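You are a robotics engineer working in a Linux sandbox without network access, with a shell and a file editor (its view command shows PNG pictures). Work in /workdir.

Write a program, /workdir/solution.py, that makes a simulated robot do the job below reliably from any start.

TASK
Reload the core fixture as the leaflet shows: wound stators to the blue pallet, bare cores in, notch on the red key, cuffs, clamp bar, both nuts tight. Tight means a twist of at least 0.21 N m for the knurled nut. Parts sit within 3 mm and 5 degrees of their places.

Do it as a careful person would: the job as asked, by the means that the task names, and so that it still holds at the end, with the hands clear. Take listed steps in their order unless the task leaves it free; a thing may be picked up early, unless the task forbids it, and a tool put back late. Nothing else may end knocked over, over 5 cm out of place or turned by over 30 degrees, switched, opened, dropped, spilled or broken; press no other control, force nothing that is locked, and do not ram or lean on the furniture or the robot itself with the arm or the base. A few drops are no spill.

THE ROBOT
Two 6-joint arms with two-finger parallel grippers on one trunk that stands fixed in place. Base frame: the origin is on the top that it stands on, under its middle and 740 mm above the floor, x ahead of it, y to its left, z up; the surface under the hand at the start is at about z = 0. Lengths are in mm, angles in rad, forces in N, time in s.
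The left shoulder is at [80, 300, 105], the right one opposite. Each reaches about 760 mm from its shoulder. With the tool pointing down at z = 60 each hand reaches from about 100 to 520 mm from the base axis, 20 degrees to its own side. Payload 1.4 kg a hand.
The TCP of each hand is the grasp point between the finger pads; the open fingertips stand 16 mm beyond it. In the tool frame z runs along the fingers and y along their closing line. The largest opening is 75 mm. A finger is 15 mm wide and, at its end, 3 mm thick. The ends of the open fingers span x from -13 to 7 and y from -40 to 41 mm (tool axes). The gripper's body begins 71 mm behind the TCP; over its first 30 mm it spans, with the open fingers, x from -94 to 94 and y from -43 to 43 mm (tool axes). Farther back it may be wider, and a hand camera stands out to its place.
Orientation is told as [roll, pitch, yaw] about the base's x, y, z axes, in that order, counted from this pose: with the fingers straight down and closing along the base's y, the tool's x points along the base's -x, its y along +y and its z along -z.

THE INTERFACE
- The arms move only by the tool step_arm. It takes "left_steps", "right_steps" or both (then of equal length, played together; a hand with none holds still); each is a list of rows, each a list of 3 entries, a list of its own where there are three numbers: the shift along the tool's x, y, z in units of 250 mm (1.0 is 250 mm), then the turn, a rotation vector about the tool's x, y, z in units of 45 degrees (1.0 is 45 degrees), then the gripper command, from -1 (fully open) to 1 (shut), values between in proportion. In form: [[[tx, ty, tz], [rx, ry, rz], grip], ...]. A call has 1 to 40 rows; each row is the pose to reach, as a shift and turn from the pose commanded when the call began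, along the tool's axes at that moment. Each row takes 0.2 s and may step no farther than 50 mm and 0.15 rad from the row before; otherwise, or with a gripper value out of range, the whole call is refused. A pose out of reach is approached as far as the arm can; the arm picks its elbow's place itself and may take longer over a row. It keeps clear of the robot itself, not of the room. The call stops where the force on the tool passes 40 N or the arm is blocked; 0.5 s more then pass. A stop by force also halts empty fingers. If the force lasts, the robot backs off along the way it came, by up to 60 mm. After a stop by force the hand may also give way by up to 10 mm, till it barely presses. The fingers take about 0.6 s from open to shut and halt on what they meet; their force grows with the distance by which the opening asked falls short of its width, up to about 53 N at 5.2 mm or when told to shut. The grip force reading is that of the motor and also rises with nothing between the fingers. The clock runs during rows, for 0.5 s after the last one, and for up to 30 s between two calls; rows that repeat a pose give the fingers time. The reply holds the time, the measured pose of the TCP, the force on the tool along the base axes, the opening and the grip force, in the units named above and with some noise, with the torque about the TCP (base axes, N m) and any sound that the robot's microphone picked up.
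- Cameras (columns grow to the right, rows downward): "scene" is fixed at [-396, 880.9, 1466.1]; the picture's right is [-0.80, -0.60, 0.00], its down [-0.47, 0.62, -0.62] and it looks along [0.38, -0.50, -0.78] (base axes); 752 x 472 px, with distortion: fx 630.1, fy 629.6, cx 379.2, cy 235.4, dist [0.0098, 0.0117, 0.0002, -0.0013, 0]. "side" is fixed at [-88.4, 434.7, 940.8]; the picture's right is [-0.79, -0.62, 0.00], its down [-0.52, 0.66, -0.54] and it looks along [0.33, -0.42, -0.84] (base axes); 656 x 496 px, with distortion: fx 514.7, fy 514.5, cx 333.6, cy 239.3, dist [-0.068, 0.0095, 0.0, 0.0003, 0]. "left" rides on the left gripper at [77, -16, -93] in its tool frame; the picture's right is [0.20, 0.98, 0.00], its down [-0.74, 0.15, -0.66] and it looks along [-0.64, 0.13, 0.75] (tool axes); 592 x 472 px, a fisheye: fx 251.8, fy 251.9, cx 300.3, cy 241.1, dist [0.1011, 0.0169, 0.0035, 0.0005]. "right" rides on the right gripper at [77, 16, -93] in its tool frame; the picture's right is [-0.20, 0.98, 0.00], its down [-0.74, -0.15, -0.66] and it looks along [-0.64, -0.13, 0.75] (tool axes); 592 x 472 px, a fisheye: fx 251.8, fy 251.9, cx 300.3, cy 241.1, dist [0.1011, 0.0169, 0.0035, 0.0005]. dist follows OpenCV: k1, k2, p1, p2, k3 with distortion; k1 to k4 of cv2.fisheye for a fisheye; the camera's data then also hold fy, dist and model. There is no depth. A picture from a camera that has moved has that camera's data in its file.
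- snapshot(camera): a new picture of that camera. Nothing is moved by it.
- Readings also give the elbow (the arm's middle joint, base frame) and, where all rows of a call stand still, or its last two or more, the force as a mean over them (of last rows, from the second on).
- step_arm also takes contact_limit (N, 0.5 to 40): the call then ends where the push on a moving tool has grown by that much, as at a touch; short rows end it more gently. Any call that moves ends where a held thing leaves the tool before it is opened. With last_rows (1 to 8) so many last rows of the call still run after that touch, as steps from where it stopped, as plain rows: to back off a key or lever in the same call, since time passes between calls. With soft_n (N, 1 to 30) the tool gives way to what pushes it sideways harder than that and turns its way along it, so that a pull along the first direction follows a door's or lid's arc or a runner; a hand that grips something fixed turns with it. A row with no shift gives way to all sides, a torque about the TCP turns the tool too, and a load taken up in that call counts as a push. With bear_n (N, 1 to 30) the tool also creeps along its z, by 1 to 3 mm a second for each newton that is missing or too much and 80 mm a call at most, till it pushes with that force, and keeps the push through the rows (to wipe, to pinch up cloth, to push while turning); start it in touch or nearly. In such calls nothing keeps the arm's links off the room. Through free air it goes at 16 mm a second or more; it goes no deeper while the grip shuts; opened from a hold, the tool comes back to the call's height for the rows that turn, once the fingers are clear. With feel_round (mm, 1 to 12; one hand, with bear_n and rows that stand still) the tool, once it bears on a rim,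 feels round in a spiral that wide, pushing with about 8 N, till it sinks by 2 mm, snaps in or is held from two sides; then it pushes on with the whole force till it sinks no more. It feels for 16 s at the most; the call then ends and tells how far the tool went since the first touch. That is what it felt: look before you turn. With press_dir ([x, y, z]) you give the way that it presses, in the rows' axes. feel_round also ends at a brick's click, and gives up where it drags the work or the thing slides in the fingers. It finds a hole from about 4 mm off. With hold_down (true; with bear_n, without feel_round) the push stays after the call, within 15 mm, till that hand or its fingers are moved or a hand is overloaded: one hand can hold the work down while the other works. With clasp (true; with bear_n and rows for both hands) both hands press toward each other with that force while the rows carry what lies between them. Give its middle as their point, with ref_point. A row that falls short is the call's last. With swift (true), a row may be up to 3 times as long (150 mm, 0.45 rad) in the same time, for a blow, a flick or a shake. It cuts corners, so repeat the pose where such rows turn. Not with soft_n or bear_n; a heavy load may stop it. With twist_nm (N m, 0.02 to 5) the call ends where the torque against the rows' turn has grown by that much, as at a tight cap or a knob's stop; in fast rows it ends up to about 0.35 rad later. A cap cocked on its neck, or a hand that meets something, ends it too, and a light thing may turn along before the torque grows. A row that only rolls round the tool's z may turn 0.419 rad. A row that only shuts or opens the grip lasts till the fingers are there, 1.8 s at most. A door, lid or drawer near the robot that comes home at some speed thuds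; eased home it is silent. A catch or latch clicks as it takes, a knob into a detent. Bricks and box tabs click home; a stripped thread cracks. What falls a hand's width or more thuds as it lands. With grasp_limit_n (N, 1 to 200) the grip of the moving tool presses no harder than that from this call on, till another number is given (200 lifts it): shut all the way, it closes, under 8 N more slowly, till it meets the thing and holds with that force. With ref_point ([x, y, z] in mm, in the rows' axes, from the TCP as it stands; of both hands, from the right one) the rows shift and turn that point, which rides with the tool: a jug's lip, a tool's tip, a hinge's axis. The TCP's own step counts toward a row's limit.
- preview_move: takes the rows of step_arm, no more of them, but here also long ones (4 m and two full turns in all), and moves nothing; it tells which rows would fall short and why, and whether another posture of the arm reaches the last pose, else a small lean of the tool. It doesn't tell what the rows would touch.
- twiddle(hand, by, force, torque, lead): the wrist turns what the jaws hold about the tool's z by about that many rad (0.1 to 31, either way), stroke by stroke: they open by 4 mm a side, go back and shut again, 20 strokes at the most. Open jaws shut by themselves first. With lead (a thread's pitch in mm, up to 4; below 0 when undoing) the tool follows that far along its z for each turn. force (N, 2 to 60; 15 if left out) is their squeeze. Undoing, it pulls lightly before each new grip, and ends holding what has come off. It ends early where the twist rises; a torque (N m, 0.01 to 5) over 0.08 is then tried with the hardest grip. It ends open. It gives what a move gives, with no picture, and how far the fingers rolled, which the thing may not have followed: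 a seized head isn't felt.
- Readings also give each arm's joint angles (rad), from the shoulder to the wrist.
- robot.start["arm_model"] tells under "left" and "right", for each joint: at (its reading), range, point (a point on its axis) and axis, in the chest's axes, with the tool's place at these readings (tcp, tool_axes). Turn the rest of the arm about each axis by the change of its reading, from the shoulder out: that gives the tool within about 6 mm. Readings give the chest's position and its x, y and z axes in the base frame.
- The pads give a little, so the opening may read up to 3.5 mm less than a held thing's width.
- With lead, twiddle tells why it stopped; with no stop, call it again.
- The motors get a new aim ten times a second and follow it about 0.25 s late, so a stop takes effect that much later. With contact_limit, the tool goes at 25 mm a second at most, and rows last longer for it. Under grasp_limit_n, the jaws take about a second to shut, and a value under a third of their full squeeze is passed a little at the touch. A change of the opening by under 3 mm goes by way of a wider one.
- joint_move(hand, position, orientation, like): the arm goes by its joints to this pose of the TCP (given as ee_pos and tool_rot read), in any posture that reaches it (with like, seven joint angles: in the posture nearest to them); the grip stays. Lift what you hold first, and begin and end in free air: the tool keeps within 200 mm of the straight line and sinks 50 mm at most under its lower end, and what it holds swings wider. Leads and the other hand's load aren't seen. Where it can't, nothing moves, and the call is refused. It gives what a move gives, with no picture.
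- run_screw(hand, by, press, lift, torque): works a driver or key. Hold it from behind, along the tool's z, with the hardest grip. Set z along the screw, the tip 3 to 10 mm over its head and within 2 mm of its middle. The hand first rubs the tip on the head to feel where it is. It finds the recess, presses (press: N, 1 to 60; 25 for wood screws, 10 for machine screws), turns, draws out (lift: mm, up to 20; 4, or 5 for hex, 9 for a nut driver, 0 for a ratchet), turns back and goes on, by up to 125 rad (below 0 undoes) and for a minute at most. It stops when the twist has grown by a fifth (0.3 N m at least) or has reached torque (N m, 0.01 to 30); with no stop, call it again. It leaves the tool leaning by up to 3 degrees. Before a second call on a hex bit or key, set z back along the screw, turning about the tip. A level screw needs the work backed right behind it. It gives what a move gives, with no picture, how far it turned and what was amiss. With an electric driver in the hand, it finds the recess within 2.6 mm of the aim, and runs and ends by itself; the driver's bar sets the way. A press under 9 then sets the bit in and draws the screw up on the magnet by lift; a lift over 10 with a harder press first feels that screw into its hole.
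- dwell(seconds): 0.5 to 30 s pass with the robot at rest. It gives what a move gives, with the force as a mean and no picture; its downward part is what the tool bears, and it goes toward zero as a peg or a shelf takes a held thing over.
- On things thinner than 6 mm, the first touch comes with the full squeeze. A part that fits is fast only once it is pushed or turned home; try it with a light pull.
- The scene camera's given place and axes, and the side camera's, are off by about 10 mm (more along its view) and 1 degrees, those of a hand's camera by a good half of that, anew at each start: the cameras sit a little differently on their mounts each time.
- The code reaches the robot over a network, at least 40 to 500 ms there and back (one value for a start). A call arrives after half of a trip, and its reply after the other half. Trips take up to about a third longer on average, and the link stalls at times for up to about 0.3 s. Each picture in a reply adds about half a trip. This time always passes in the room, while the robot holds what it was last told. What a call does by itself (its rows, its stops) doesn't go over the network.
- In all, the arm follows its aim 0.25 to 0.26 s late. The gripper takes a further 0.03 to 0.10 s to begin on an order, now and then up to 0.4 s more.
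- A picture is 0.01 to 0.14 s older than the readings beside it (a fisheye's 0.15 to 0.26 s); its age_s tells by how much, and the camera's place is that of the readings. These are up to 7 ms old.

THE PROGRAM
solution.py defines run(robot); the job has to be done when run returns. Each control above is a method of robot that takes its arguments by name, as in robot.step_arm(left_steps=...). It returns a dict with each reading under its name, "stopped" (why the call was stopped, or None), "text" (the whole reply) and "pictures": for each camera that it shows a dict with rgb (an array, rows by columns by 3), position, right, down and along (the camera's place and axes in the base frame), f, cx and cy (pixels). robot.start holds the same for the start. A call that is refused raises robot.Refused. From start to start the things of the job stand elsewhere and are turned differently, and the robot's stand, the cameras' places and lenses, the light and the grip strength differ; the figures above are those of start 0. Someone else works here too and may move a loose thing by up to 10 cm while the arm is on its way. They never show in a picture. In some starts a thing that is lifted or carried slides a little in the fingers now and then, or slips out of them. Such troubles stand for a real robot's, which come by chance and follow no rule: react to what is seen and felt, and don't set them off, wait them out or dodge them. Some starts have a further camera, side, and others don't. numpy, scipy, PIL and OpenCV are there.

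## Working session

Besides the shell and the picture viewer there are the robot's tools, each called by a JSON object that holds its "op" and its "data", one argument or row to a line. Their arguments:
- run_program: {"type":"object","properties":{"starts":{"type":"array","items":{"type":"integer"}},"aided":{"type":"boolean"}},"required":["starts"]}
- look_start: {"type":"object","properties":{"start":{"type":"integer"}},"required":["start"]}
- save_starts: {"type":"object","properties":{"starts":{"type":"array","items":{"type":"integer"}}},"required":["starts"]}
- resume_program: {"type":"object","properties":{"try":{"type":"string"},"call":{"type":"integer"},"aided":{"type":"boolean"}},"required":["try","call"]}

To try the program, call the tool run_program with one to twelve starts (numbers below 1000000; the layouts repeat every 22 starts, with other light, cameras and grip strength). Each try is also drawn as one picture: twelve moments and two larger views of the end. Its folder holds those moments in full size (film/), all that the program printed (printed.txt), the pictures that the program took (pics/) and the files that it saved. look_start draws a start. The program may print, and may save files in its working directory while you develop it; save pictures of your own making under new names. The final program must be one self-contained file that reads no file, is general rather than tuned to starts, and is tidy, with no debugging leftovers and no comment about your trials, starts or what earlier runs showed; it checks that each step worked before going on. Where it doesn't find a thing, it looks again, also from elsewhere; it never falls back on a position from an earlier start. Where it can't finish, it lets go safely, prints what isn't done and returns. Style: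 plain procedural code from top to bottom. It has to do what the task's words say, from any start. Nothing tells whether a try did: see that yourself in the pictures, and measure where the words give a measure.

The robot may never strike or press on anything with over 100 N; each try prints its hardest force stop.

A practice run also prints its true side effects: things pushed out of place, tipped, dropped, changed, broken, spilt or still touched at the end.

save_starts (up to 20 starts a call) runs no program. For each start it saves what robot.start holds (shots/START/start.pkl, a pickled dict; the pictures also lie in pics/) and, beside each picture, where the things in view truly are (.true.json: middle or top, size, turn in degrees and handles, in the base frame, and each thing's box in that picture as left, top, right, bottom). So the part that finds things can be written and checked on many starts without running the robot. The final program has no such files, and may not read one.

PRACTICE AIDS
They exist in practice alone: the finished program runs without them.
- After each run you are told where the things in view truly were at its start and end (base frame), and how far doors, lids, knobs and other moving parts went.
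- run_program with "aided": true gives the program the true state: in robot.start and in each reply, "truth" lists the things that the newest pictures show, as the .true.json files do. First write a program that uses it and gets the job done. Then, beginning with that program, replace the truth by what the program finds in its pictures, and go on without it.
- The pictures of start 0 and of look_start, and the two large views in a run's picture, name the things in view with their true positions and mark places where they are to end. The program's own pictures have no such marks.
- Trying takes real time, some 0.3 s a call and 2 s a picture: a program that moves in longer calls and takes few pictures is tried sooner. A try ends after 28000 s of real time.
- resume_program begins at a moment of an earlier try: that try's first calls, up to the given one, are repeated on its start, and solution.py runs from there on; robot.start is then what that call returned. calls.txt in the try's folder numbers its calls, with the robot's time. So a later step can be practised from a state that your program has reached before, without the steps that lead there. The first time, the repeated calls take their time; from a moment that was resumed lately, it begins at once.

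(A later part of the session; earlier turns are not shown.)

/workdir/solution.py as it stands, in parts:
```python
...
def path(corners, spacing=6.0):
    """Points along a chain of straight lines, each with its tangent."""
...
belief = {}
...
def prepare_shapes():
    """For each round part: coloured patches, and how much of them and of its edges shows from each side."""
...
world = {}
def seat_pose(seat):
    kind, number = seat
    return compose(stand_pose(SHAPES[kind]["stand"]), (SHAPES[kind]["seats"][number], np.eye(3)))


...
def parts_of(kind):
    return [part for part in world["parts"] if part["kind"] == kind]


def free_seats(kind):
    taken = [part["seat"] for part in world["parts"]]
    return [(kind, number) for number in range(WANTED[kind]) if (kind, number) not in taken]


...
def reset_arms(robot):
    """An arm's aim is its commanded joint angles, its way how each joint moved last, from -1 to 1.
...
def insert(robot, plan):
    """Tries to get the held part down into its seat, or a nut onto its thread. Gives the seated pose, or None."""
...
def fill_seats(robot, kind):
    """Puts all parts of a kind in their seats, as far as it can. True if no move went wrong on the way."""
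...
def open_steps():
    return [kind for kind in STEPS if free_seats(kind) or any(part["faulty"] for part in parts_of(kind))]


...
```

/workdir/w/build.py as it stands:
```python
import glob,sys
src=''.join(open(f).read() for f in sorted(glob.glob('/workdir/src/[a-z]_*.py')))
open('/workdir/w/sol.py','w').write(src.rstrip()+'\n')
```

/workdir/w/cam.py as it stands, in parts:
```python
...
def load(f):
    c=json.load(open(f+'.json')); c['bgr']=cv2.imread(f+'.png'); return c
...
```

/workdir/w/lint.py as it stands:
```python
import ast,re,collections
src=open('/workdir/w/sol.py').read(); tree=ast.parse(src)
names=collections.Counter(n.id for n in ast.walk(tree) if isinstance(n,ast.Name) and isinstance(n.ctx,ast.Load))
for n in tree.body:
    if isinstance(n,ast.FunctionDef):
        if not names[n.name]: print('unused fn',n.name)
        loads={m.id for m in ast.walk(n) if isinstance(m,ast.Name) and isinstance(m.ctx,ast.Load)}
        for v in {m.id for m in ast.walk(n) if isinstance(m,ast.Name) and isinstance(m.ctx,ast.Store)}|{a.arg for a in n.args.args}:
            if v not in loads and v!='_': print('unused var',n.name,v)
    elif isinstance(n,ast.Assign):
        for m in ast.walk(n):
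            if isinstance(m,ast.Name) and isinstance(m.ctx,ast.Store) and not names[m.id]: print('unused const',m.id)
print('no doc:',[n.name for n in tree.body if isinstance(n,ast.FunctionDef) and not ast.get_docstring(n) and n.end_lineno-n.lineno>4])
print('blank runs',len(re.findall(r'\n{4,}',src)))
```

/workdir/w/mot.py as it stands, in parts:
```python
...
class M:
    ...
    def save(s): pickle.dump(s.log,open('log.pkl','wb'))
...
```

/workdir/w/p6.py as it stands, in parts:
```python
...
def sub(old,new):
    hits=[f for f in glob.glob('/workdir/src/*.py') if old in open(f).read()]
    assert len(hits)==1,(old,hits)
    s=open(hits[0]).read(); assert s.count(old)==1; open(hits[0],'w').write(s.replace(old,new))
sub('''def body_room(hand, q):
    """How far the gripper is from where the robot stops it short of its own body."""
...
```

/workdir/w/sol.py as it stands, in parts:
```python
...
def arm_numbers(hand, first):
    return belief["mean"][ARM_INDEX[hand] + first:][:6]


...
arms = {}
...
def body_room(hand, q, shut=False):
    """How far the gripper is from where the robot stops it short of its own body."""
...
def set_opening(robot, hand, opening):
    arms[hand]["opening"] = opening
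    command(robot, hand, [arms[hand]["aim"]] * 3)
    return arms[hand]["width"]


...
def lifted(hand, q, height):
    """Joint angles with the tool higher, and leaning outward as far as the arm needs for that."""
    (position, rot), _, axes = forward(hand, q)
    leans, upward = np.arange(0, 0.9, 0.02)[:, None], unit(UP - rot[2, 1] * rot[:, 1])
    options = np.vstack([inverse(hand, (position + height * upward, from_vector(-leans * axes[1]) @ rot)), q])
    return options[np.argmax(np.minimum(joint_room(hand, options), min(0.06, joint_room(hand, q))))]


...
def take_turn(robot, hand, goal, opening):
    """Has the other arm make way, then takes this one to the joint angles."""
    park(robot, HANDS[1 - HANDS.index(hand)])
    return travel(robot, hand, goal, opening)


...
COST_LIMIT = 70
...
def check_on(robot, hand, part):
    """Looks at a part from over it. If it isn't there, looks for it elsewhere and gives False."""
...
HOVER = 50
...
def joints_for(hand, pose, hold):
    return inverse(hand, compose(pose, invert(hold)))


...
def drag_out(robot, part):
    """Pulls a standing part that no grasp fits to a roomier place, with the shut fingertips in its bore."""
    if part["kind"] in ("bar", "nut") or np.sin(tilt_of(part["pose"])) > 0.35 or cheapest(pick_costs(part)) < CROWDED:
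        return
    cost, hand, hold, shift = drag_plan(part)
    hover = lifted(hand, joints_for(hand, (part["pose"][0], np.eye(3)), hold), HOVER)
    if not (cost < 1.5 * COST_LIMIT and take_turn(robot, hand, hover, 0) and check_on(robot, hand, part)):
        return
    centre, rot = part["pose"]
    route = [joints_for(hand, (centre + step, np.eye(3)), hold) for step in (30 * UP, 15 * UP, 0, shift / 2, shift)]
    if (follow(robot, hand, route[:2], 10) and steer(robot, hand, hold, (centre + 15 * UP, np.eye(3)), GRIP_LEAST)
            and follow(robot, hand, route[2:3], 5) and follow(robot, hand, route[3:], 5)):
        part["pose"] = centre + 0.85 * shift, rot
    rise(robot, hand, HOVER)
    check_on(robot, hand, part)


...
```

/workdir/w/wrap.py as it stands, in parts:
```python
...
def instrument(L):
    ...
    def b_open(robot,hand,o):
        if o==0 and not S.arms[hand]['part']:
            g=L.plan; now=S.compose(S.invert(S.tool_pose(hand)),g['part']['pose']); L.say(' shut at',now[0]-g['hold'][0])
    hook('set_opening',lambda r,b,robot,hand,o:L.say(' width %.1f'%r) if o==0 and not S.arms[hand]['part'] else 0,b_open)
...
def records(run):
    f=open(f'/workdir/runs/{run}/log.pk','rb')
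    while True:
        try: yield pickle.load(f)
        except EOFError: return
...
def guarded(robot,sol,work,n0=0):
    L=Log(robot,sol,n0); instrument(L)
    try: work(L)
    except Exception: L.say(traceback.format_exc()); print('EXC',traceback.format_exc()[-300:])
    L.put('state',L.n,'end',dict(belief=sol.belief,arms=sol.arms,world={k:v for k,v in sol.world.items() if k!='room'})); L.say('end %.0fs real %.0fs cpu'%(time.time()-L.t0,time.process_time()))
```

```bash
cd /workdir/w; cat > t108.py <<'E'
import pickle,numpy as np,sol as S
np.set_printoptions(precision=1,suppress=True)
b,w=pickle.load(open('st437.pkl','rb'))
print(w.keys())
for p in w['parts']: print({k:(v[0] if k=='pose' else v) for k,v in p.items()})
E
python t108.py; sed -n '/^def steer/,/^def regain_aim/p;/^def take_turn/,/^def take_view/p;/^def check_on/,/^def drag_out/p' sol.py; sed -n '185,200p' ../runs/043_start437/calls.txt | cut -c1-200
```

```text
dict_keys(['parts', 'ghosts', 'fixed', 'right', 'left', 'room'])
{'kind': 'stator', 'pose': array([ 220.2, -118.8,   34.2]), 'score': np.float64(0.676147366497394), 'seat': ('stator', 3), 'hand': None, 'misses': 0, 'lays': 0, 'faulty': False, 'odd': np.False_, 'inspected': False}
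{'kind': 'stator', 'pose': array([ 297.4, -197.5,   34.2]), 'score': np.float64(0.6597218343976646), 'seat': ('stator', 0), 'hand': None, 'misses': 0, 'lays': 0, 'faulty': False, 'odd': np.False_, 'inspected': False}
{'kind': 'stator', 'pose': array([ 219.4, -196.8,   34.2]), 'score': np.float64(0.6240867963771509), 'seat': ('stator', 2), 'hand': None, 'misses': 0, 'lays': 0, 'faulty': False, 'odd': np.False_, 'inspected': False}
{'kind': 'stator', 'pose': array([ 298.2, -119.5,   34.2]), 'score': np.float64(0.5266753924589148), 'seat': ('stator', 1), 'hand': None, 'misses': 0, 'lays': 0, 'faulty': False, 'odd': np.False_, 'inspected': False}
{'kind': 'core', 'pose': array([227. ,  76.6,  42.3]), 'score': np.float64(0.6953185321437387), 'seat': ('core', 1), 'hand': None, 'misses': 0, 'lays': 0, 'faulty': False, 'odd': np.False_, 'inspected': False}
{'kind': 'core', 'pose': array([228.4, 160.6,  42.3]), 'score': np.float64(0.6426234684308868), 'seat': ('core', 2), 'hand': None, 'misses': 0, 'lays': 0, 'faulty': False, 'odd': np.False_, 'inspected': False}
{'kind': 'core', 'pose': array([108.5, 338.3,  12.4]), 'score': np.float64(0.4652205552588856), 'seat': None, 'hand': None, 'misses': 0, 'lays': 0, 'faulty': False, 'odd': np.False_, 'inspected': False}
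{'kind': 'cuff', 'pose': array([323.5,  57. ,   9.2]), 'score': np.float64(0.7690128445935149), 'seat': None, 'hand': None, 'misses': 0, 'lays': 0, 'faulty': False, 'odd': np.False_, 'inspected': False}
{'kind': 'cuff', 'pose': array([123.9,  -7.7,   6.7]), 'score': np.float64(0.7652254407143576), 'seat': None, 'hand': None, 'misses': 0, 'lays': 0, 'faulty': False, 'odd': np.False_, 'inspected': False}
{'kind': 'cuff', 'pose': array([127.5, 190.9,   7.8]), 'score': np.float64(0.7470911005728373), 'seat': None, 'hand': None, 'misses': 0, 'lays': 0, 'faulty': False, 'odd': np.False_, 'inspected': False}
{'kind': 'cuff', 'pose': array([362.6, -89.6,   6.2]), 'score': np.float64(0.7343094540033199), 'seat': None, 'hand': None, 'misses': 0, 'lays': 0, 'faulty': False, 'odd': np.False_, 'inspected': False}
{'kind': 'bar', 'pose': array([436.7, 150.3,   1.7]), 'score': np.float64(0.8459007025575159), 'seat': None, 'hand': None, 'misses': 0, 'lays': 0, 'faulty': False, 'odd': np.False_, 'inspected': False}
{'kind': 'nut', 'pose': array([ 356. , -229.1,    7.1]), 'score': np.float64(0.6938043899798927), 'seat': None, 'hand': None, 'misses': 0, 'lays': 0, 'faulty': False, 'odd': np.False_, 'inspected': False}
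{'kind': 'nut', 'pose': array([ 459.9, -223.8,    9.7]), 'score': np.float64(0.5452080026225052), 'seat': None, 'hand': None, 'misses': 0, 'lays': 0, 'faulty': False, 'odd': np.False_, 'inspected': False}
def steer(robot, hand, hold, goal, least):
    """Corrects what is left after a move. The light joints do it, each if it is off by more than its least."""
    arm, push = arms[hand], np.full(6, 0.85)
    for _ in range(5):
        step, before = wrist_step(hand, hold, goal), arm["joints"]
        step[abs(step) < least] = 0
        if not step.any():
            return True
        arm["way"] = np.clip(arm["way"] + step / 0.004, -1, 1)
        beyond = np.sign(step) * push * friction(hand, before) + sag(hand, before)
        if not command(robot, hand, [before + step + beyond]):
            return False
        push = np.where(abs(arm["joints"] - before) < 0.3 * abs(step), push + 0.2, 0.85)
    return True


def set_opening(robot, hand, opening):
    arms[hand]["opening"] = opening
    command(robot, hand, [arms[hand]["aim"]] * 3)
    return arms[hand]["width"]


def regain_aim(robot, hand):
def take_turn(robot, hand, goal, opening):
    """Has the other arm make way, then takes this one to the joint angles."""
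    park(robot, HANDS[1 - HANDS.index(hand)])
    return travel(robot, hand, goal, opening)


def rise(robot, hand, height):
    q = true_joints(hand)
    return follow(robot, hand, [lifted(hand, q, share * height) for share in (0.3, 0.6, 1)], 12)


def take_view(robot, hand):
def check_on(robot, hand, part):
    """Looks at a part from over it. If it isn't there, looks for it elsewhere and gives False."""
    view = look(robot, hand)
    if find_again(part, view):
        return True
    search_near(robot, part, view)
    return False


# ---------------------------------------------------------------- picking

HOVER = 50
GRIP_LEAST = np.array([9, 0.008, 9, 0.008, 0.012, 0.06])


def joints_for(hand, pose, hold):
    return inverse(hand, compose(pose, invert(hold)))


def held_pose(hand):
    return compose(tool_pose(hand), arms[hand]["hold"])


def approach(robot, part, seat):
    """Brings a hand over a part and looks at it from there. Gives the plan for it, or None."""
    settled = None
    for leeway in (50, 50, 50, 65, 80, 95):
        if not part["inspected"] and (part["odd"] or part["misses"]):
            settled = None
            if not inspect(robot, part):
                search_near(robot, part)
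                return None
        plan = plan_part(part, seat, settled)
        if plan["cost"] > COST_LIMIT + 15 * part["misses"]:
            return None
        hand = plan["hand"]
        hover = lifted(hand, joints_for(hand, part["pose"], plan["hold"]), HOVER)
        if hand == settled and abs(hover - true_joints(hand)) @ [350, 350, 300, 100, 70, 50] < leeway:
            return plan
        settled = hand if take_turn(robot, hand, hover, SHAPES[part["kind"]]["opening"]) else None
        if settled and not check_on(robot, hand, part):
            return None
    return None


def let_go(robot, hand, pose):
    """Opens the fingers and lifts them clear of a part, which is then thought to be at a pose."""
    arm, part = arms[hand], arms[hand]["part"]
    part.update(hand=None, pose=pose, inspected=False)
    arm["part"] = None
    set_opening(robot, hand, SHAPES[part["kind"]]["opening"])
    rise(robot, hand, HOVER)


def pick(robot, plan):
    """Grips a part from the hover and lifts it. False if it isn't in the hand then, or not alone."""
    hand, part, hold = plan["hand"], plan["part"], plan["hold"]
    arm, q = arms[hand], joints_for(hand, part["pose"], hold)
    if not (follow(robot, hand, [lifted(hand, q, HOVER - 8)])
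            and follow(robot, hand, [lifted(hand, q, height) for height in (28, 14, 0)], 10)
            and norm(compose(tool_pose(hand), hold)[0] - part["pose"][0]) < 10
            and steer(robot, hand, hold, part["pose"], GRIP_LEAST)):
        arm["blocked"].append(q)
        rise(robot, hand, HOVER)
        return False
    hold = compose(invert(tool_pose(hand)), part["pose"])[0] * [1, 0, 1], hold[1]
    alone = set_opening(robot, hand, 0) < SHAPES[part["kind"]]["width"] + 1.2 + 0.6 * part["misses"]
    part.update(hand=hand, seat=None)
    arm.update(part=part, hold=hold)
    if not alone:
        arm["blocked"].append(q)
    if not (alone and holding(hand) and rise(robot, hand, 40) and holding(hand)):
        let_go(robot, hand, part["pose"])
        check_on(robot, hand, part)
        return False
    return True


def drag_out(robot, part):
185 462.7 s step_arm
186 464.5 s step_arm
187 466.9 s step_arm
188 469.6 s step_arm
189 471.6 s step_arm
190 473.9 s step_arm
191 474.9 s joint_move
192 477.5 s step_arm
193 477.8 s snapshot
194 485.8 s step_arm
195 486.1 s snapshot
196 490.4 s step_arm
197 490.7 s snapshot
198 493.2 s joint_move
199 496.7 s step_arm
200 497.0 s snapshot
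```

```bash
cd /workdir/w; cat > h437.py <<'E'
import os, sys, pickle
os.environ['OPENBLAS_NUM_THREADS']='1'
sys.path.insert(0,'/workdir/w')
import numpy as np, sol as S, wrap
def run(robot):
    def work(L):
        S.prepare_shapes(); S.reset_arms(L)
        b,w=pickle.load(open('/workdir/w/st437.pkl','rb')); S.belief.update(b); S.world.update(w)
        core=[p for p in S.parts_of('core') if not p['seat']][0]
        S.world['parts'].append(dict(core,pose=S.seat_pose(('core',0)),seat=('core',0),score=.7))
        d=S.drag_plan
        def dp(p):
            r=d(p); L.say('DRAG',r[0],r[1],r[3],p['pose'][0]); return r
        S.drag_plan=dp
        L.say('free',S.free_seats('core'))
        L.cap=192+110
        r=S.fill_seats(L,'core'); L.say('fill',r,S.open_steps())
    wrap.guarded(robot,S,work,192)
E
cp h437.py ../solution.py
```

```text
(no output)
```

{"op": "resume_program", "data": {
  "try": "043_start437",
  "call": 192,
  "aided": true
}}

```text
start 437: the program ran to its end; ended at 818 s after 110 calls; force stops 0; side effects: none; picture: runs/046_start437/film.png
truly, at the start (base frame, mm): small wound stator middle [310.0, 128.0, 30.0], turned 129.0 degrees; small bare core middle [98.0, 492.0, 13.0], turned 18.0 degrees; nylon cuff middle [144.0, 190.0, 9.0], turned 160.0 degrees; small wound stator middle [161.0, 94.0, 25.0], turned -78.0 degrees; small bare core middle [498.0, 435.0, 13.0], turned 26.0 degrees; nylon cuff middle [381.0, -87.0, 9.0], turned -92.0 degrees; small wound stator middle [446.0, -102.0, 25.0], turned -164.0 degrees; small bare core middle [177.0, 341.0, 13.0], turned 38.0 degrees; nylon cuff middle [342.0, 59.0, 9.0], turned -107.0 degrees; small wound stator middle [302.0, -46.0, 31.0], turned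 138.0 degrees; small bare core middle [203.0, 572.0, 13.0], turned 92.0 degrees; nylon cuff middle [143.0, -8.0, 9.0], turned 58.0 degrees; clamp bar middle [454.0, 155.0, 16.0], turned -79.0 degrees; knurled nut middle [480.0, -219.0, 9.0], turned 14.0 degrees; knurled nut middle [376.0, -225.0, 9.0], turned 177.0 degrees; grey core tray middle [295.0, 390.0, 7.0], turned -91.0 degrees
truly, at the end (base frame, mm): small wound stator middle [241.0, -116.0, 35.0], turned 131.0 degrees; small bare core middle [245.0, 162.0, 43.0], turned -89.0 degrees; nylon cuff middle [144.0, 190.0, 9.0], turned 160.0 degrees; small wound stator middle [241.0, -193.0, 35.0], turned -140.0 degrees; small bare core middle [245.0, -6.0, 43.0], turned -90.0 degrees; nylon cuff middle [381.0, -87.0, 9.0], turned -92.0 degrees; small wound stator middle [319.0, -193.0, 35.0], turned 157.0 degrees; small bare core middle [122.0, 338.0, 13.0], turned 26.0 degrees; nylon cuff middle [342.0, 59.0, 9.0], turned -107.0 degrees; small wound stator middle [319.0, -116.0, 35.0], turned 117.0 degrees; small bare core middle [245.0, 78.0, 43.0], turned -90.0 degrees; nylon cuff middle [143.0, -8.0, 9.0], turned 58.0 degrees; clamp bar middle [454.0, 155.0, 16.0], turned -79.0 degrees; knurled nut middle [480.0, -219.0, 9.0], turned 14.0 degrees; knurled nut middle [376.0, -225.0, 9.0], turned 177.0 degrees
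EXC r("xyz").tolist()))
                                   ^^^^^^^^^^^^^^^^^^^^^^^^^^^^^^^^^^^^^^^^^^^^^^^^^^^^^^^^^^^^^^^^^^^^^^^^^^^
  File "/workdir/w/wrap.py", line 12, in call
    if s.n>=s.cap: raise RuntimeError('call cap')
                   ^^^^^^^^^^^^^^^^^^^^^^^^^^^^^^
RuntimeError: call cap
```

```bash
cd /workdir; cp w/final_038.py solution.py; d=$(ls -dt runs/*/ | head -1); echo $d; cut -c1-220 $d/trace.txt | head -90
```

```text
runs/046_start437/
[192] free [('core', 3)]
[192] plan core [108.5 338.3  12.4] t0 y-66 left c112 seat ('core', 3) th0.7 
[192] MAKE_ROOM
[192] plan core [108.5 338.3  12.4] t0 y-66 left c112 seat ('core', 3) th0.7 
[192] DRAG 57.11584153568866 left [30. 52.  0.] [108.5 338.3  12.4]
[195] plan core [108.5 338.3  12.4] t0 y-66 left c112 seat ('core', 3) th0.7 
[195] MAKE_ROOM
[198]   examine 1 [107.8 338.1  11.7] t7 y-66 s0.48 T[122 338  13] y26 t180
[200]   examine 2 [108.8 337.8  10.9] t0 y-65 s0.41 T[122 338  13] y26 t180
[202]   examine 3 [108.4 338.   11.8] t1 y-64 s0.39 T[122 338  13] y26 t180
[202] INSPECTED core True
[202] plan core [108.4 338.   11.8] t1 y-64 left c106 seat ('core', 3) th0.7 
[202] MAKE_ROOM
[202] plan core [108.4 338.   11.8] t1 y-64 left c106 seat ('core', 3) th0.7 
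[202] MAKE_ROOM
[205]   examine 1 [108.6 338.   11.4] t3 y-65 s0.42 T[122 338  13] y26 t180
[207]   examine 2 [109.  337.6  10.6] t0 y-66 s0.38 T[122 338  13] y26 t180
[209]   examine 3 [108.7 338.   11.8] t0 y-65 s0.36 T[122 338  13] y26 t180
[209] INSPECTED core True
[209] plan core [108.7 338.   11.8] t0 y-65 left c113 seat ('core', 3) th0.7 
[209] DRAG 74.64273046748957 left [30. 52.  0.] [108.7 338.   11.8]
[212] plan core [108.7 338.   11.8] t0 y-65 left c113 seat ('core', 3) th0.7 
[212] MAKE_ROOM
[215]   examine 1 [109.  338.1  10.3] t2 y-65 s0.44 T[122 338  13] y26 t180
[217]   examine 2 [109.1 338.   11. ] t2 y-65 s0.36 T[122 338  13] y26 t180
[219]   examine 3 [108.7 338.2  12.2] t0 y-65 s0.35 T[122 338  13] y26 t180
[219] INSPECTED core True
[219] plan core [108.7 338.2  12.2] t0 y-65 left c112 seat ('core', 3) th0.7 
[221] plan core [108.7 338.2  12.2] t0 y-65 left c124 seat ('core', 3) th0.7 
[221] SEARCH_NEAR
[224]  discover core ...
[224]  discover core [107.9 338.7   9.8] t4 y-65 s0.42 T[122 338  13] y26 t180
[226]   examine 1 [108.6 337.9   9.9] t3 y-65 s0.45 T[122 338  13] y26 t180
[228]   examine 2 [109.  337.5  11.1] t0 y-65 s0.36 T[122 338  13] y26 t180
[230]   examine 3 [109.2 337.3  11. ] t1 y-64 s0.33 T[122 338  13] y26 t180
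[230] INSPECTED core True
[230] plan core [109.2 337.3  11. ] t1 y-64 left c104 seat ('core', 3) th0.7 
[230] MAKE_ROOM
[230] plan core [109.2 337.3  11. ] t1 y-64 left c104 seat ('core', 3) th0.7 
[230] DRAG 71.87206149207618 left [30. 52.  0.] [109.2 337.3  11. ]
[233] plan core [109.2 337.3  11. ] t1 y-64 left c104 seat ('core', 3) th0.7 
[233] MAKE_ROOM
[236]   examine 1 [109.1 338.   10.2] t3 y-65 s0.42 T[122 338  13] y26 t180
[238]   examine 2 [109.1 337.8  11. ] t2 y-65 s0.33 T[122 338  13] y26 t180
[240]   examine 3 [108.9 338.1  12.2] t0 y-65 s0.32 T[122 338  13] y26 t180
[240] INSPECTED core True
[240] plan core [108.9 338.1  12.2] t0 y-65 left c112 seat ('core', 3) th0.7 
[240] MAKE_ROOM
[240] plan core [108.9 338.1  12.2] t0 y-65 left c112 seat ('core', 3) th0.7 
[240] MAKE_ROOM
[243]   examine 1 [109.2 337.9  10.2] t3 y-65 s0.46 T[122 338  13] y26 t180
[245]   examine 2 [109.4 337.5  11.2] t2 y-64 s0.38 T[122 338  13] y26 t180
[247]   examine 3 [108.9 338.   12.2] t0 y-65 s0.31 T[122 338  13] y26 t180
[247] INSPECTED core True
[247] plan core [108.9 338.   12.2] t0 y-65 left c113 seat ('core', 3) th0.7 
[247] DRAG 73.64810090880007 left [30. 52.  0.] [108.9 338.   12.2]
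[250] plan core [108.9 338.   12.2] t0 y-65 left c113 seat ('core', 3) th0.7 
[250] MAKE_ROOM
[253]   examine 1 [108.8 338.   10.3] t3 y-65 s0.43 T[122 338  13] y26 t180
[255]   examine 2 [109.2 337.3  10.8] t1 y-65 s0.35 T[122 338  13] y26 t180
[257]   examine 3 [108.7 337.8  12.1] t0 y-65 s0.31 T[122 338  13] y26 t180
[257] INSPECTED core True
[257] plan core [108.7 337.8  12.1] t0 y-65 left c114 seat ('core', 3) th0.7 
[259] plan core [108.7 337.8  12.1] t0 y-65 left c127 seat ('core', 3) th0.7 
[259] SEARCH_NEAR
[262]  discover core ...
[264]  discover core ...
[268]  discover core ...
[268] SEARCH_BENCH
[271]  discover core ...
[274]  discover core ...
[276]  discover core ...
[278]  discover core ...
[280]  discover core ...
[283]  discover core ...
[285]  discover core ...
[287]  discover core ...
[289]  discover core ...
[291]  discover core ...
[293]  discover core ...
[295]  discover core ...
[297]  discover core ...
[299]  discover core ...
[302]  discover core ...
[302] Traceback (most recent call last):
  File "/workdir/w/wrap.py", line 113, in guarded
    try: work(L)
         ~~~~^^^
  File "solution.py", line 17, in work
    r=S.fill_seats(L,'core'); L.say('fill',r,S.open_steps())
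```

```bash
cd /workdir/w; cat > t109.py <<'E'
import wrap,numpy as np
for r in wrap.records('046_start437'):
    if r[0] in('call','refused') and r[1]<=196: print(r[:3],str(r[3])[:200],r[4]['text'][:700] if r[0]=='call' else r[4]); print()
E
python t109.py; sed -n '/^def lifted/,/^def take_turn/p;/^def command/,/^def wrist_step/p' sol.py
```

```text
('call', 193, 'joint_move') {'hand': 'left', 'position': [228.59999999999997, 404.1, 94.79999999999998], 'orientation': [-0.16899999999999982, 0.3140000000000005, 1.18]} clock: 482.0
left_ee_pos: [228.9, 403.7, 94.6]
left_tool_rot: [-0.173, 0.318, 1.179]
left_contact_force: [-0.6, 0.0, -0.5]
left_wrist_torque: [0.0, 0.01, 0.0]
left_gripper_width: 74.9
left_grasp_force: 0.1
left_joint angles: [-0.845, 0.08, 0.0, 1.97, 1.335, 1.306, 0.33]
left_elbow: [86.8, 330.6, 367.5]
right_ee_pos: [264.5, -504.1, 195.3]
right_tool_rot: [0.002, -0.388, -0.789]
right_contact_force: [0.6, -0.3, -0.2]
right_wrist_torque: [-0.01, 0.02, 0.02]
right_gripper_width: 75.2
right_grasp_force: 0.1
right_joint angles: [-0.785, -0.093, 0.0, 1.637, 1.21, 1.571, 0.003]
right_elbow: [55.5, -297.5, 368.7]
chest position: [-0.2, 0.1, 105.1]
chest axes: [[1.0, 0.0, 0.0], [0.0, 1.0, 0.0], [0.0,

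('call', 194, 'step_arm') {'left_steps': [[[0.014416231317906522, -0.011850564925670427, -0.1047784414756469], [0.05191627051345508, -0.11907597771956115, 0.0374630398970642], 1.0], [[0.043369304664488934, -0.01814250549716155 clock: 488.2
left_ee_pos: [162.2, 355.0, 85.8]
left_tool_rot: [-0.239, -0.148, -1.285]
left_contact_force: [0.9, -0.8, 1.0]
left_wrist_torque: [0.07, -0.01, -0.02]
left_gripper_width: 0.0
left_grasp_force: 45.6
left_joint angles: [-0.314, -0.387, 0.0, 2.299, 1.475, 1.435, -1.634]
left_elbow: [-13.6, 275.7, 348.2]
left hand out of reach, approached as far as the arm can: row 27 (row 27: the arm would meet the robot's body; short by 21.0 mm and 0.157 rad)
right_ee_pos: [264.5, -504.1, 195.3]
right_tool_rot: [0.002, -0.388, -0.789]
right_contact_force: [-0.3, -0.2, -0.1]
right_wrist_torque: [0.01, 0.02, -0.01]
right_gripper_width: 75.2
right_grasp_force: 0.0
right_joint angles: [-0.785, -0.093,

('call', 195, 'step_arm') {'left_steps': [[[0.028064371274922985, 0.04812007026840281, -0.02229013004064276], [0, 0, 0], 1.0]]} clock: 489.2
left_ee_pos: [165.8, 362.1, 84.0]
left_tool_rot: [-0.267, -0.155, -1.274]
left_contact_force: [-0.7, -1.6, -1.1]
left_wrist_torque: [-0.05, 0.0, 0.03]
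left_gripper_width: 0.0
left_grasp_force: 45.6
left_joint angles: [-0.356, -0.332, 0.0, 2.279, 1.473, 1.436, -1.67]
left_elbow: [0.2, 277.4, 352.2]
right_ee_pos: [264.5, -504.1, 195.3]
right_tool_rot: [0.002, -0.388, -0.789]
right_contact_force: [0.2, -0.6, -0.4]
right_wrist_torque: [-0.01, -0.03, 0.03]
right_gripper_width: 75.2
right_grasp_force: 0.0
right_joint angles: [-0.785, -0.093, 0.0, 1.637, 1.21, 1.569, 0.003]
right_elbow: [55.5, -297.5, 368.7]
left joints allow a turn about the tool's z of: [0.349, -4.189]
chest position

('call', 196, 'joint_move') {'hand': 'left', 'position': [165.80000000000004, 362.1000000000001, 83.99999999999991], 'orientation': [-0.2669999999999998, -0.1549999999999998, -1.274]} clock: 490.6
left_ee_pos: [166.1, 362.1, 84.1]
left_tool_rot: [-0.266, -0.157, -1.28]
left_contact_force: [-0.3, 1.0, 0.2]
left_wrist_torque: [-0.02, -0.02, 0.01]
left_gripper_width: 0.0
left_grasp_force: 45.8
left_joint angles: [-0.356, -0.332, 0.0, 2.279, 1.473, 1.436, -1.676]
left_elbow: [0.2, 277.4, 352.2]
right_ee_pos: [264.5, -504.1, 195.3]
right_tool_rot: [0.002, -0.388, -0.789]
right_contact_force: [0.2, -0.2, 0.2]
right_wrist_torque: [-0.01, -0.04, 0.03]
right_gripper_width: 75.2
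right_grasp_force: 0.0
right_joint angles: [-0.785, -0.093, 0.0, 1.637, 1.21, 1.569, 0.003]
right_elbow: [55.5, -297.5, 368.7]
chest position: [-0.2, 0.1, 105.1]
chest axes: [[1.0, 0.0, 0.0], [0.0, 1.0, 0.0

def command(robot, hand, aims, pace=30):
    """Plays joint aims in rows no longer than the pace. Gives the reply, or None if the arm was stopped."""
    arm, rows = arms[hand], []
    for start, end in zip([arm["aim"]] + aims, aims):
        (places, rots), _, _ = chain(hand, np.linspace(start, end, 9))
        swing = norm(to_vector(rots[1:] @ np.swapaxes(rots[:-1], 1, 2))).max()
        stride = norm(np.diff(places, axis=0)).max()
        rows += list(np.linspace(start, end, 2 + int(8 * max(stride / pace, swing / 0.14)))[1:])
    rows.append(rows[-1])
    for chunk in np.array_split(rows, 1 + len(rows) // 40):
        shifts, rots = compose(invert(chain(hand, arm["aim"])[0]), chain(hand, chunk)[0])
        steps = [[shift.tolist(), spin.tolist(), float(1 - arm["opening"] / 37.5)]
                 for shift, spin in zip(shifts / 250, to_vector(rots) / (np.pi / 4))]
        reply = robot.step_arm(**{hand + "_steps": steps})
        note_readings(reply)
        arm["aim"] = chunk[-1]
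        if reply["stopped"] or "out of reach" in reply["text"]:
            if "would meet" in reply["text"]:
                back_off(robot, hand)
            if not arm["part"] or holding(hand):
                arm["blocked"].append(aims[-1])
            for halted in arms.values() if reply["stopped"] else [arm]:
                halted.update(aim=halted["joints"], adrift=True)
            return None
    return reply


def aims_for(hand, route):
    """Joint aims that make up for the joints' errors, their friction and the load along a route."""
    arm, aims = arms[hand], []
    for start, end in zip([true_joints(hand)] + route, route):
        arm["way"] = np.clip(arm["way"] + (end - start) / 0.004, -1, 1)
        error = joint_error(hand, end, arm["way"], load_of(hand))
        aims.append(end - error + friction(hand, end) * arm["way"] + sag(hand, end))
    return aims


def follow(robot, hand, route, pace=30):
    return None if np.isnan(route).any() else command(robot, hand, aims_for(hand, route), pace)


def wrist_step(hand, hold, goal):
def lifted(hand, q, height):
    """Joint angles with the tool higher, and leaning outward as far as the arm needs for that."""
    (position, rot), _, axes = forward(hand, q)
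    leans, upward = np.arange(0, 0.9, 0.02)[:, None], unit(UP - rot[2, 1] * rot[:, 1])
    options = np.vstack([inverse(hand, (position + height * upward, from_vector(-leans * axes[1]) @ rot)), q])
    return options[np.argmax(np.minimum(joint_room(hand, options), min(0.06, joint_room(hand, q))))]


def gripper_points(hand, width):
    """Points on the fingers, on the way of their tips as they shut, on the gripper's body, the camera and the wrist."""
    finger = []
    for z in (16, 9, 0, -13, -26, -39, -52):
        back = z - 19
        finger += [(x, np.interp(z, (-52, -13, 16), (24, 7, 2)), z) for x in np.linspace(back, 8, 2 - back // 14)]
        finger.append((back, 0, z))
    body = [(x, y, z) for x, z in ((-94, -58), (-62, -58), (-26, -66), (8, -66), (-94, -101)) for y in (-43, 0, 43)]
    camera = [(x, y - 16 * SIDE[hand], z) for x, z in ((40, -95), (65, -82), (88, -82), (108, -100), (108, -125))
              for y in (-20, 0, 20)]
    wrist = [circle(42, z, WRIST[0], spacing=99)[::2, :3] for z in (-130, -180, -240)]
    finger += [(x, y, 16) for x in (-3, 8) for y in (-3, -6)]
    return np.vstack([finger_points(np.array(finger), sign, width) for sign in (1, -1)] + [body, camera] + wrist)


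def crowding(hand, route, points, solids):
    """A cost for the length of a route and for how near the points on the tool come to things."""
    steps = np.vstack([np.linspace(a, b, 2 + int(abs(b - a) @ [12, 12, 10, 7, 5, 4]))[1:]
                       for a, b in zip(route, route[1:])])
    places = carry(forward(hand, steps)[0], points)
    gaps = np.minimum(nearest(places, solids, 30), places[..., 2] - 25 * (room_at(places) < 15)).min(1)
    return (np.maximum(24 - np.minimum(gaps, body_room(hand, steps) + 8), 0)**2).sum() / 20 + len(steps) / 5


def travel(robot, hand, goal, opening=None):
    """Takes the arm to these joint angles over whatever is in between."""
    arm = arms[hand]
    if arm["adrift"]:
        regain_aim(robot, hand)
    start, arm["opening"] = true_joints(hand), arm["opening"] if opening is None else opening
    points, solids = gripper_points(hand, max(arm["width"], arm["opening"])), all_solids()
    if arm["part"]:
        points = np.vstack([points, carry(arm["hold"], hull_points(arm["part"]["kind"]))])
    routes = [[start, goal]]
    for height, tuck in ((30, 0), (60, 0), (95, 0), (40, 0.35), (80, 0.35), (40, 0.7), (80, 0.7), (60, 1)):
        first, last = lifted(hand, start, height), lifted(hand, goal, height)
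        inner = [q + tuck * (TUCKED - q) * [0, 1, 1, 1, 1, 0] for q in (first, last)]
        routes.append([start, first, *inner[:2 * bool(tuck)], last, goal])
    return follow(robot, hand, min(routes, key=lambda route: crowding(hand, route, points, solids))[1:])


def park(robot, hand):
    if abs(true_joints(hand)[:4] - PARKED[:4]).max() > 0.15:
        travel(robot, hand, PARKED)


def take_turn(robot, hand, goal, opening):
```

```bash
cd /workdir/w; cat > t109.py <<'E'
import wrap,numpy as np,pickle,sol as S
np.set_printoptions(precision=2,suppress=True)
b,w=pickle.load(open('st437.pkl','rb')); S.belief.update(b)
last=None
for r in wrap.records('046_start437'):
    if r[0]=='call' and 'would meet' in r[4]['text']:
        q=np.delete(np.array(r[4]['left_joint angles']),2)
        t=r[4]['text']; i=t.find('left hand out'); 
        qq=q+S.arm_numbers('left',S.OFFSET)
        print(r[1],q,'open %.0f shut %.0f'%(S.body_room('left',qq),S.body_room('left',qq,True)),t[i+60:i+170].split('\n')[0], 'w before',last)
    if r[0]=='cmd' and not r[-1]:
        a=r[4][-1]+S.arm_numbers('left',S.OFFSET); print('   aim',r[4][-1],'open %.0f shut %.0f'%(S.body_room('left',a),S.body_room('left',a,True)))
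    if r[0]=='call': last=r[4].get('left_gripper_width')
E
python t109.py; sed -n '/^def body_room/,/^def command/p;/^def tool_costs/,/^def grasp_costs/p' sol.py
```

```text
194 [-0.31 -0.39  2.3   1.48  1.44 -1.63] open 3 shut 33 w 27 (row 27: the arm would meet the robot's body; short by 21.0 mm and 0.157 rad) w before 74.9
   aim [-0.33 -0.27  2.35  1.49  1.42 -1.65] open -11 shut 18
211 [-0.65 -0.54  2.32  1.48  1.84  1.73] open 0 shut 32 w 18 (row 18: the arm would meet the robot's body; short by 13.0 mm and 0.087 rad) w before 75.2
   aim [-0.62 -0.38  2.38  1.49  1.85  1.76] open -14 shut 14
220 [-0.75  0.08  2.21  1.4   1.55  0.04] open 8 shut 13 w 17 (row 17: the arm would meet the robot's body; short by 29.0 mm and 0.122 rad) w before None
   aim [-0.76  0.11  2.29  1.45  1.53  0.03] open -11 shut -4
232 [-0.29 -0.38  2.29  1.48  1.43 -1.62] open 3 shut 34 w 19 (row 19: the arm would meet the robot's body; short by 5.0 mm and 0.035 rad) w before 75.0
   aim [-0.32 -0.26  2.35  1.49  1.42 -1.64] open -12 shut 17
249 [-0.64 -0.53  2.31  1.48  1.85  1.74] open 1 shut 33 w 19 (row 19: the arm would meet the robot's body; short by 12.0 mm and 0.087 rad) w before 75.1
   aim [-0.62 -0.38  2.38  1.49  1.85  1.76] open -14 shut 14
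258 [-0.77  0.07  2.25  1.45  1.56  0.19] open -1 shut 9 w 6 (row 6: the arm would meet the robot's body; short by 10.0 mm and 0.157 rad) w before None
   aim [-0.75  0.11  2.29  1.42  1.53  0.03] open -13 shut 0
300 [ 1.46  0.72  0.78  1.22  1.76 -0.59] open 72 shut 83 w 12 (row 12: the arm would meet the other arm; short by 5.0 mm and 0.0 rad) w before None
   aim [ 1.47  0.75  0.75  1.23  1.77 -0.57] open 64 shut 75
def body_room(hand, q, shut=False):
    """How far the gripper is from where the robot stops it short of its own body."""
    mirror, (tool, points, axes) = np.array([1, -SIDE[hand], 1]), chain(hand, q - arm_numbers(hand, OFFSET))
    balls = carry(tool, (GUARD_BALLS[:, :3] + shut * GUARD_SHUT) * mirror)
    shoulder, elbow = points[..., 1:2, :], points[..., 2:3, :]
    upper_arm = shoulder, elbow - 28 * cross(axes[..., 1:2, :], unit(elbow - shoulder)), 45
    gaps = []
    for start, end, radius in [(rod[:3] * mirror, rod[3:6] * mirror, rod[6]) for rod in GUARD_RODS] + [upper_arm]:
        share = np.clip(((balls - start) * (end - start)).sum(-1) / norm(end - start)**2, 0, 1)
        gaps.append(norm(balls - start - share[..., None] * (end - start)) - GUARD_BALLS[:, 3] - radius)
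    return np.nan_to_num(np.min(gaps, (0, -1)), nan=-99)


def back_off(robot, hand):
    """Shifts a gripper that was stopped short of the robot's own body a little away from it."""
    arm, (position, rot) = arms[hand], tool_pose(hand)
    shifts = 15 * unit(np.mgrid[-1:2, -1:2, 0:2].reshape(3, -1).T + 0.1 * UP)
    rooms = body_room(hand, inverse(hand, (position + shifts, np.tile(rot, (len(shifts), 1, 1)))))
    for shift in shifts[np.argsort(-rooms)[:10:2]]:
        row = [(shift @ rot / 250).tolist(), [0, 0, 0], 1 - arm["opening"] / 37.5]
        reply = robot.step_arm(**{hand + "_steps": [row]})
        note_readings(reply)
        if "out of reach" not in reply["text"]:
            break


def command(robot, hand, aims, pace=30):
def tool_costs(hand, tools, opening, solids, spare=0):
    """How hard it is to have the open gripper at each of these poses, with some room to spare."""
    points, q = gripper_points(hand, opening), inverse(hand, tools)
    margins, room = spare + 7 * ramp(-points[:, 2], 0, 60), joint_room(hand, q)
    floor = (carry(tools, points)[..., 2] - margins).min(-1)
    costs, usable = np.full(room.shape, np.inf), (room > 0.05) & (floor > 0) & (tools[1][..., 2, 2] < -0.3)
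    if usable.any():
        places = carry((tools[0][usable], tools[1][usable]), points)
        above = inverse(hand, (tools[0][usable] + 40 * UP, tools[1][usable]))
        above = np.where(np.isnan(above), q[usable], above)
        guard = np.minimum(body_room(hand, q[usable], opening == 0), body_room(hand, above, opening == 0) + 3)
        costs[usable] = (closeness(places, solids, margins) + 70 * ramp(-guard, -18, 2)**2
                         + sum(20 * np.exp(-(norm(q[usable] - failed) / 0.35)**2) for failed in arms[hand]["blocked"]))
    slant = 1 + tools[1][..., 2, 2]
    return costs + np.exp(np.minimum(4 - floor, 30) / 2.5) + 3 * ramp(-room, -0.3, -0.05)**2 + 4 * slant


def grasp_costs(hand, kind, pose, solids):
```

```bash
cd /workdir/w; cat > p7.py <<'E'
exec(open('p6.py').read().split("sub('''def body_room")[0])
sub('''    hover = lifted(hand, joints_for(hand, (part["pose"][0], np.eye(3)), hold), HOVER)
    if not (cost < 1.5 * COST_LIMIT and take_turn(robot, hand, hover, 0) and check_on(robot, hand, part)):
        return
''','''    if cost > 1.5 * COST_LIMIT:
        return
    set_opening(robot, hand, 0)
    hover = lifted(hand, joints_for(hand, (part["pose"][0], np.eye(3)), hold), HOVER)
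    if not (take_turn(robot, hand, hover, 0) and check_on(robot, hand, part)):
        return
''')
E
python p7.py; python build.py; python lint.py | grep -v "const _"; sed -i 's/L.cap=192+110/L.cap=192+45/' h437.py
python - <<'E'
s=open('/workdir/w/wrap.py').read()
s=s.replace("if o==0 and not S.arms[hand]['part']:\n            g=L.plan","if o==0 and not S.arms[hand]['part'] and 'hold' in L.__dict__.get('plan',{}):\n            g=L.plan")
open('/workdir/w/wrap.py','w').write(s)
E
grep -n "COST_LIMIT =\|CROWDED =" sol.py; cp h437.py ../solution.py
```

```text
unused fn run
no doc: []
blank runs 0
1468:CROWDED = 45
1469:COST_LIMIT = 70
```

{"op": "resume_program", "data": {
  "try": "043_start437",
  "call": 192,
  "aided": true
}}

```text
start 437: the program ran to its end; ended at 557 s after 31 calls; force stops 0; side effects: none; picture: runs/047_start437/film.png
truly, at the start (base frame, mm): small wound stator middle [310.0, 128.0, 30.0], turned 129.0 degrees; small bare core middle [98.0, 492.0, 13.0], turned 18.0 degrees; nylon cuff middle [144.0, 190.0, 9.0], turned 160.0 degrees; small wound stator middle [161.0, 94.0, 25.0], turned -78.0 degrees; small bare core middle [498.0, 435.0, 13.0], turned 26.0 degrees; nylon cuff middle [381.0, -87.0, 9.0], turned -92.0 degrees; small wound stator middle [446.0, -102.0, 25.0], turned -164.0 degrees; small bare core middle [177.0, 341.0, 13.0], turned 38.0 degrees; nylon cuff middle [342.0, 59.0, 9.0], turned -107.0 degrees; small wound stator middle [302.0, -46.0, 31.0], turned 138.0 degrees; small bare core middle [203.0, 572.0, 13.0], turned 92.0 degrees; nylon cuff middle [143.0, -8.0, 9.0], turned 58.0 degrees; clamp bar middle [454.0, 155.0, 16.0], turned -79.0 degrees; knurled nut middle [480.0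, -219.0, 9.0], turned 14.0 degrees; knurled nut middle [376.0, -225.0, 9.0], turned 177.0 degrees; grey core tray middle [295.0, 390.0, 7.0], turned -91.0 degrees
truly, at the end (base frame, mm): small wound stator middle [241.0, -116.0, 35.0], turned 131.0 degrees; small bare core middle [245.0, 162.0, 43.0], turned -89.0 degrees; nylon cuff middle [144.0, 190.0, 9.0], turned 160.0 degrees; small wound stator middle [241.0, -193.0, 35.0], turned -140.0 degrees; small bare core middle [245.0, -6.0, 43.0], turned -90.0 degrees; nylon cuff middle [381.0, -87.0, 9.0], turned -92.0 degrees; small wound stator middle [319.0, -193.0, 35.0], turned 157.0 degrees; small bare core middle [245.0, 246.0, 43.0], turned 90.0 degrees; nylon cuff middle [342.0, 59.0, 9.0], turned -107.0 degrees; small wound stator middle [319.0, -116.0, 35.0], turned 117.0 degrees; small bare core middle [245.0, 78.0, 43.0], turned -90.0 degrees; nylon cuff middle [143.0, -8.0, 9.0], turned 58.0 degrees; clamp bar middle [454.0, 155.0, 16.0], turned -79.0 degrees; knurled nut middle [480.0, -219.0, 9.0], turned 14.0 degrees; knurled nut middle [376.0, -225.0, 9.0], turned 177.0 degrees; grey core tray middle [297.0, 391.0, 7.0], turned -91.0 degrees
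```

```bash
cd /workdir; cp w/final_038.py solution.py; d=$(ls -dt runs/*/ | head -1); echo $d; cut -c1-220 $d/trace.txt | head -70
```

```text
runs/047_start437/
[192] free [('core', 3)]
[192] plan core [108.5 338.3  12.4] t0 y-66 left c112 seat ('core', 3) th0.7 
[192] MAKE_ROOM
[192] plan core [108.5 338.3  12.4] t0 y-66 left c112 seat ('core', 3) th0.7 
[192] DRAG 57.11584153568866 left [30. 52.  0.] [108.5 338.3  12.4]
[192]  shut at [62.  96.8 82.7]
[193]  width 0.0
[196]  find True s0.63 d [-2.6 -0.8 -0.7] r [-0.   0.1  0.2] t0 loc[54. 25.  1.] T[122 338  13] y26 t180
[202]  find True s0.67 d [-8.5 -5.1 -0.4] r [ 0.  -0.  -9.3] t0 loc[9. 3. 0.] T[139 378  13] y16 t180
[202] plan core [123.  376.6  11.2] t0 y-75 left c26 seat ('core', 3) th0.6 
[204]   examine 1 [127.6 378.7  10.8] t0 y-75 s0.74 T[139 378  13] y16 t180
[206]   examine 2 [126.4 378.5  11.9] t2 y-75 s0.55 T[139 378  13] y16 t180
[208]   examine 3 [126.3 379.   11.4] t0 y-74 s0.52 T[139 378  13] y16 t180
[208] INSPECTED core True
[208] plan core [126.3 379.   11.4] t0 y-74 left c26 seat ('core', 3) th0.4 
[210]  find True s0.67 d [ 0.9 -0.1 -0.2] r [ 0.4  0.2 -1.2] t0 loc[107.  68.   0.] T[139 378  13] y16 t180
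[210] plan core [127.2 378.8  11.2] t0 y-76 left c21 seat ('core', 3) th0.4 
[213]  shut at [-0.7  0.1  0.1]
[214]  width 55.2
[217]  hold s0.61 d [-2.   0.3  1. ] r [ 0.1  0.8 -1.1] loc[194. 167.   1.] now [-2.4  0.1 27.8] r[-1  1  1]
[220]   wobble True [-0.  -0.6 -1.2] r[0 0 0] F [-2.  -0.6 -1.6] w55.2
[223] SEATED core s0.69 [ 0.   0.4 -2.4] [ 0.7 -0.4 -0.1] loc[259. 227.   3.] T[245 246  43] y90 t180
[223] fill False ['cuff', 'bar', 'nut']
[223] end 131s real 6s cpu
```

```bash
cd /workdir; sed -n '/^def shows_top/,/^def lead_marks/p;/^def top_up/,/^def find_new/p' w/sol.py; ls runs/047_start437/pics | tail -4; ls runs/047_start437/film | tail -4
```

```text
def shows_top(pose, view):
    """How squarely a view faces a part's top, from -1 to 1."""
    return unit(view["pose"][0] - pose[0]) @ pose[1][:, 2]


def upended(pose):
    return pose[0], pose[1] * [1, -1, -1]


def red_mark(pose, views):
    """The angle round a core's top at which its red tooth is, and how clearly that shows."""
    redness = 0 * ANGLES
    for view in views:
        levels, clear = polar_levels(view, pose, np.array([19.5, 21, 22.5, 24, 25]), 12.5)
        red = (levels @ [1, -0.5, -0.5]).mean(1)
        redness += (shows_top(pose, view) > 0.2) * clear.min(1) * (red - np.median(red)) / len(views)
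    near = (redness.argmax() + np.arange(-4, 5)) % len(ANGLES)
    weights = np.maximum(redness[near] - 0.3 * redness.max(), 0)
    return np.angle((weights * np.exp(1j * ANGLES[near])).sum()), redness.max()


def lead_marks(pose, view):
def top_up(kind, pose, views):
    """A pose with the part's top as z: a stator's is the end with the leads, a core is alike at both ends."""
    ends = sorted([pose, upended(pose)], key=tilt_of)
    if kind == "stator":
        return max(ends, key=lambda end: leads_seen(end, views))
    return ends[0] if kind == "core" else pose


def examine(part, views):
    """Sets a part's pose to what fits several views best, whichever way up that is."""
    kind, solids, before = part["kind"], all_solids(part), part["pose"]
    views = [masked(view, kind, part) for view in views]
    fits = [track_part(kind, before, views, solids, (5, 5, 5, 0.03, 0.06, 0.03), 0)]
    if kind == "bar":
        fits.append(find_bar(views, solids, 0))
    else:
        fits += [search_part(kind, before[0], views, solids, (6, 6, 8), tilts)
                 for tilts in ((0, 0.8), (0.8, 2.3), (2.3, np.pi))]
    pose, part["score"] = likeliest(kind, fits, views, solids)
    if part["score"] > 0.2:
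        part["pose"] = headed(kind, top_up(kind, pose, views), views, before)


def inspect(robot, part):
    """Looks at a part from three sides, its ends first, to learn how it lies. False, and forgotten, if it is gone."""
    views, tried = [], [0 * UP]
    while len(views) < 3 and len(tried) < 5 and (len(views) < 2 or part["score"] > 0.12):
        axis = part["pose"][1][:, 2] * np.copysign(1, part["pose"][1][2, 2])
        around = turn(2, np.arctan2(axis[1], axis[0]) + np.pi * np.array([1, 0.5, 1.5, 0]))[..., 0]
        sights = unit(np.vstack([axis, around]) + 0.8 * UP)
        tried.append(sights[np.argmin((sights @ np.transpose(tried)).max(1) + [-0.3, -0.25, 0, 0, 0])])
        if view := look_at(robot, part["pose"][0], tried[-1], 190, 0.55):
            views.append(view)
            examine(part, views)
    part["inspected"] = True
    if part["score"] < 0.25:
        world["ghosts"].append(part["pose"][0])
        forget(part)
    return part["score"] >= 0.25


def find_new(robot, kind, view):
261_left.json
261_left.png
268_left.json
268_left.png
08_556s.png
09_556s.png
10_557s.png
11_557s.png
```

```bash
cd /workdir; python - <<'E'
import glob
from PIL import Image
f=sorted(glob.glob('runs/047_start437/pics/*.png'))[-1]; print(f)
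im=Image.open(f); im.resize((im.width*2,im.height*2),Image.LANCZOS).save('w/b.png')
E
```

```text
runs/047_start437/pics/268_left.png
```

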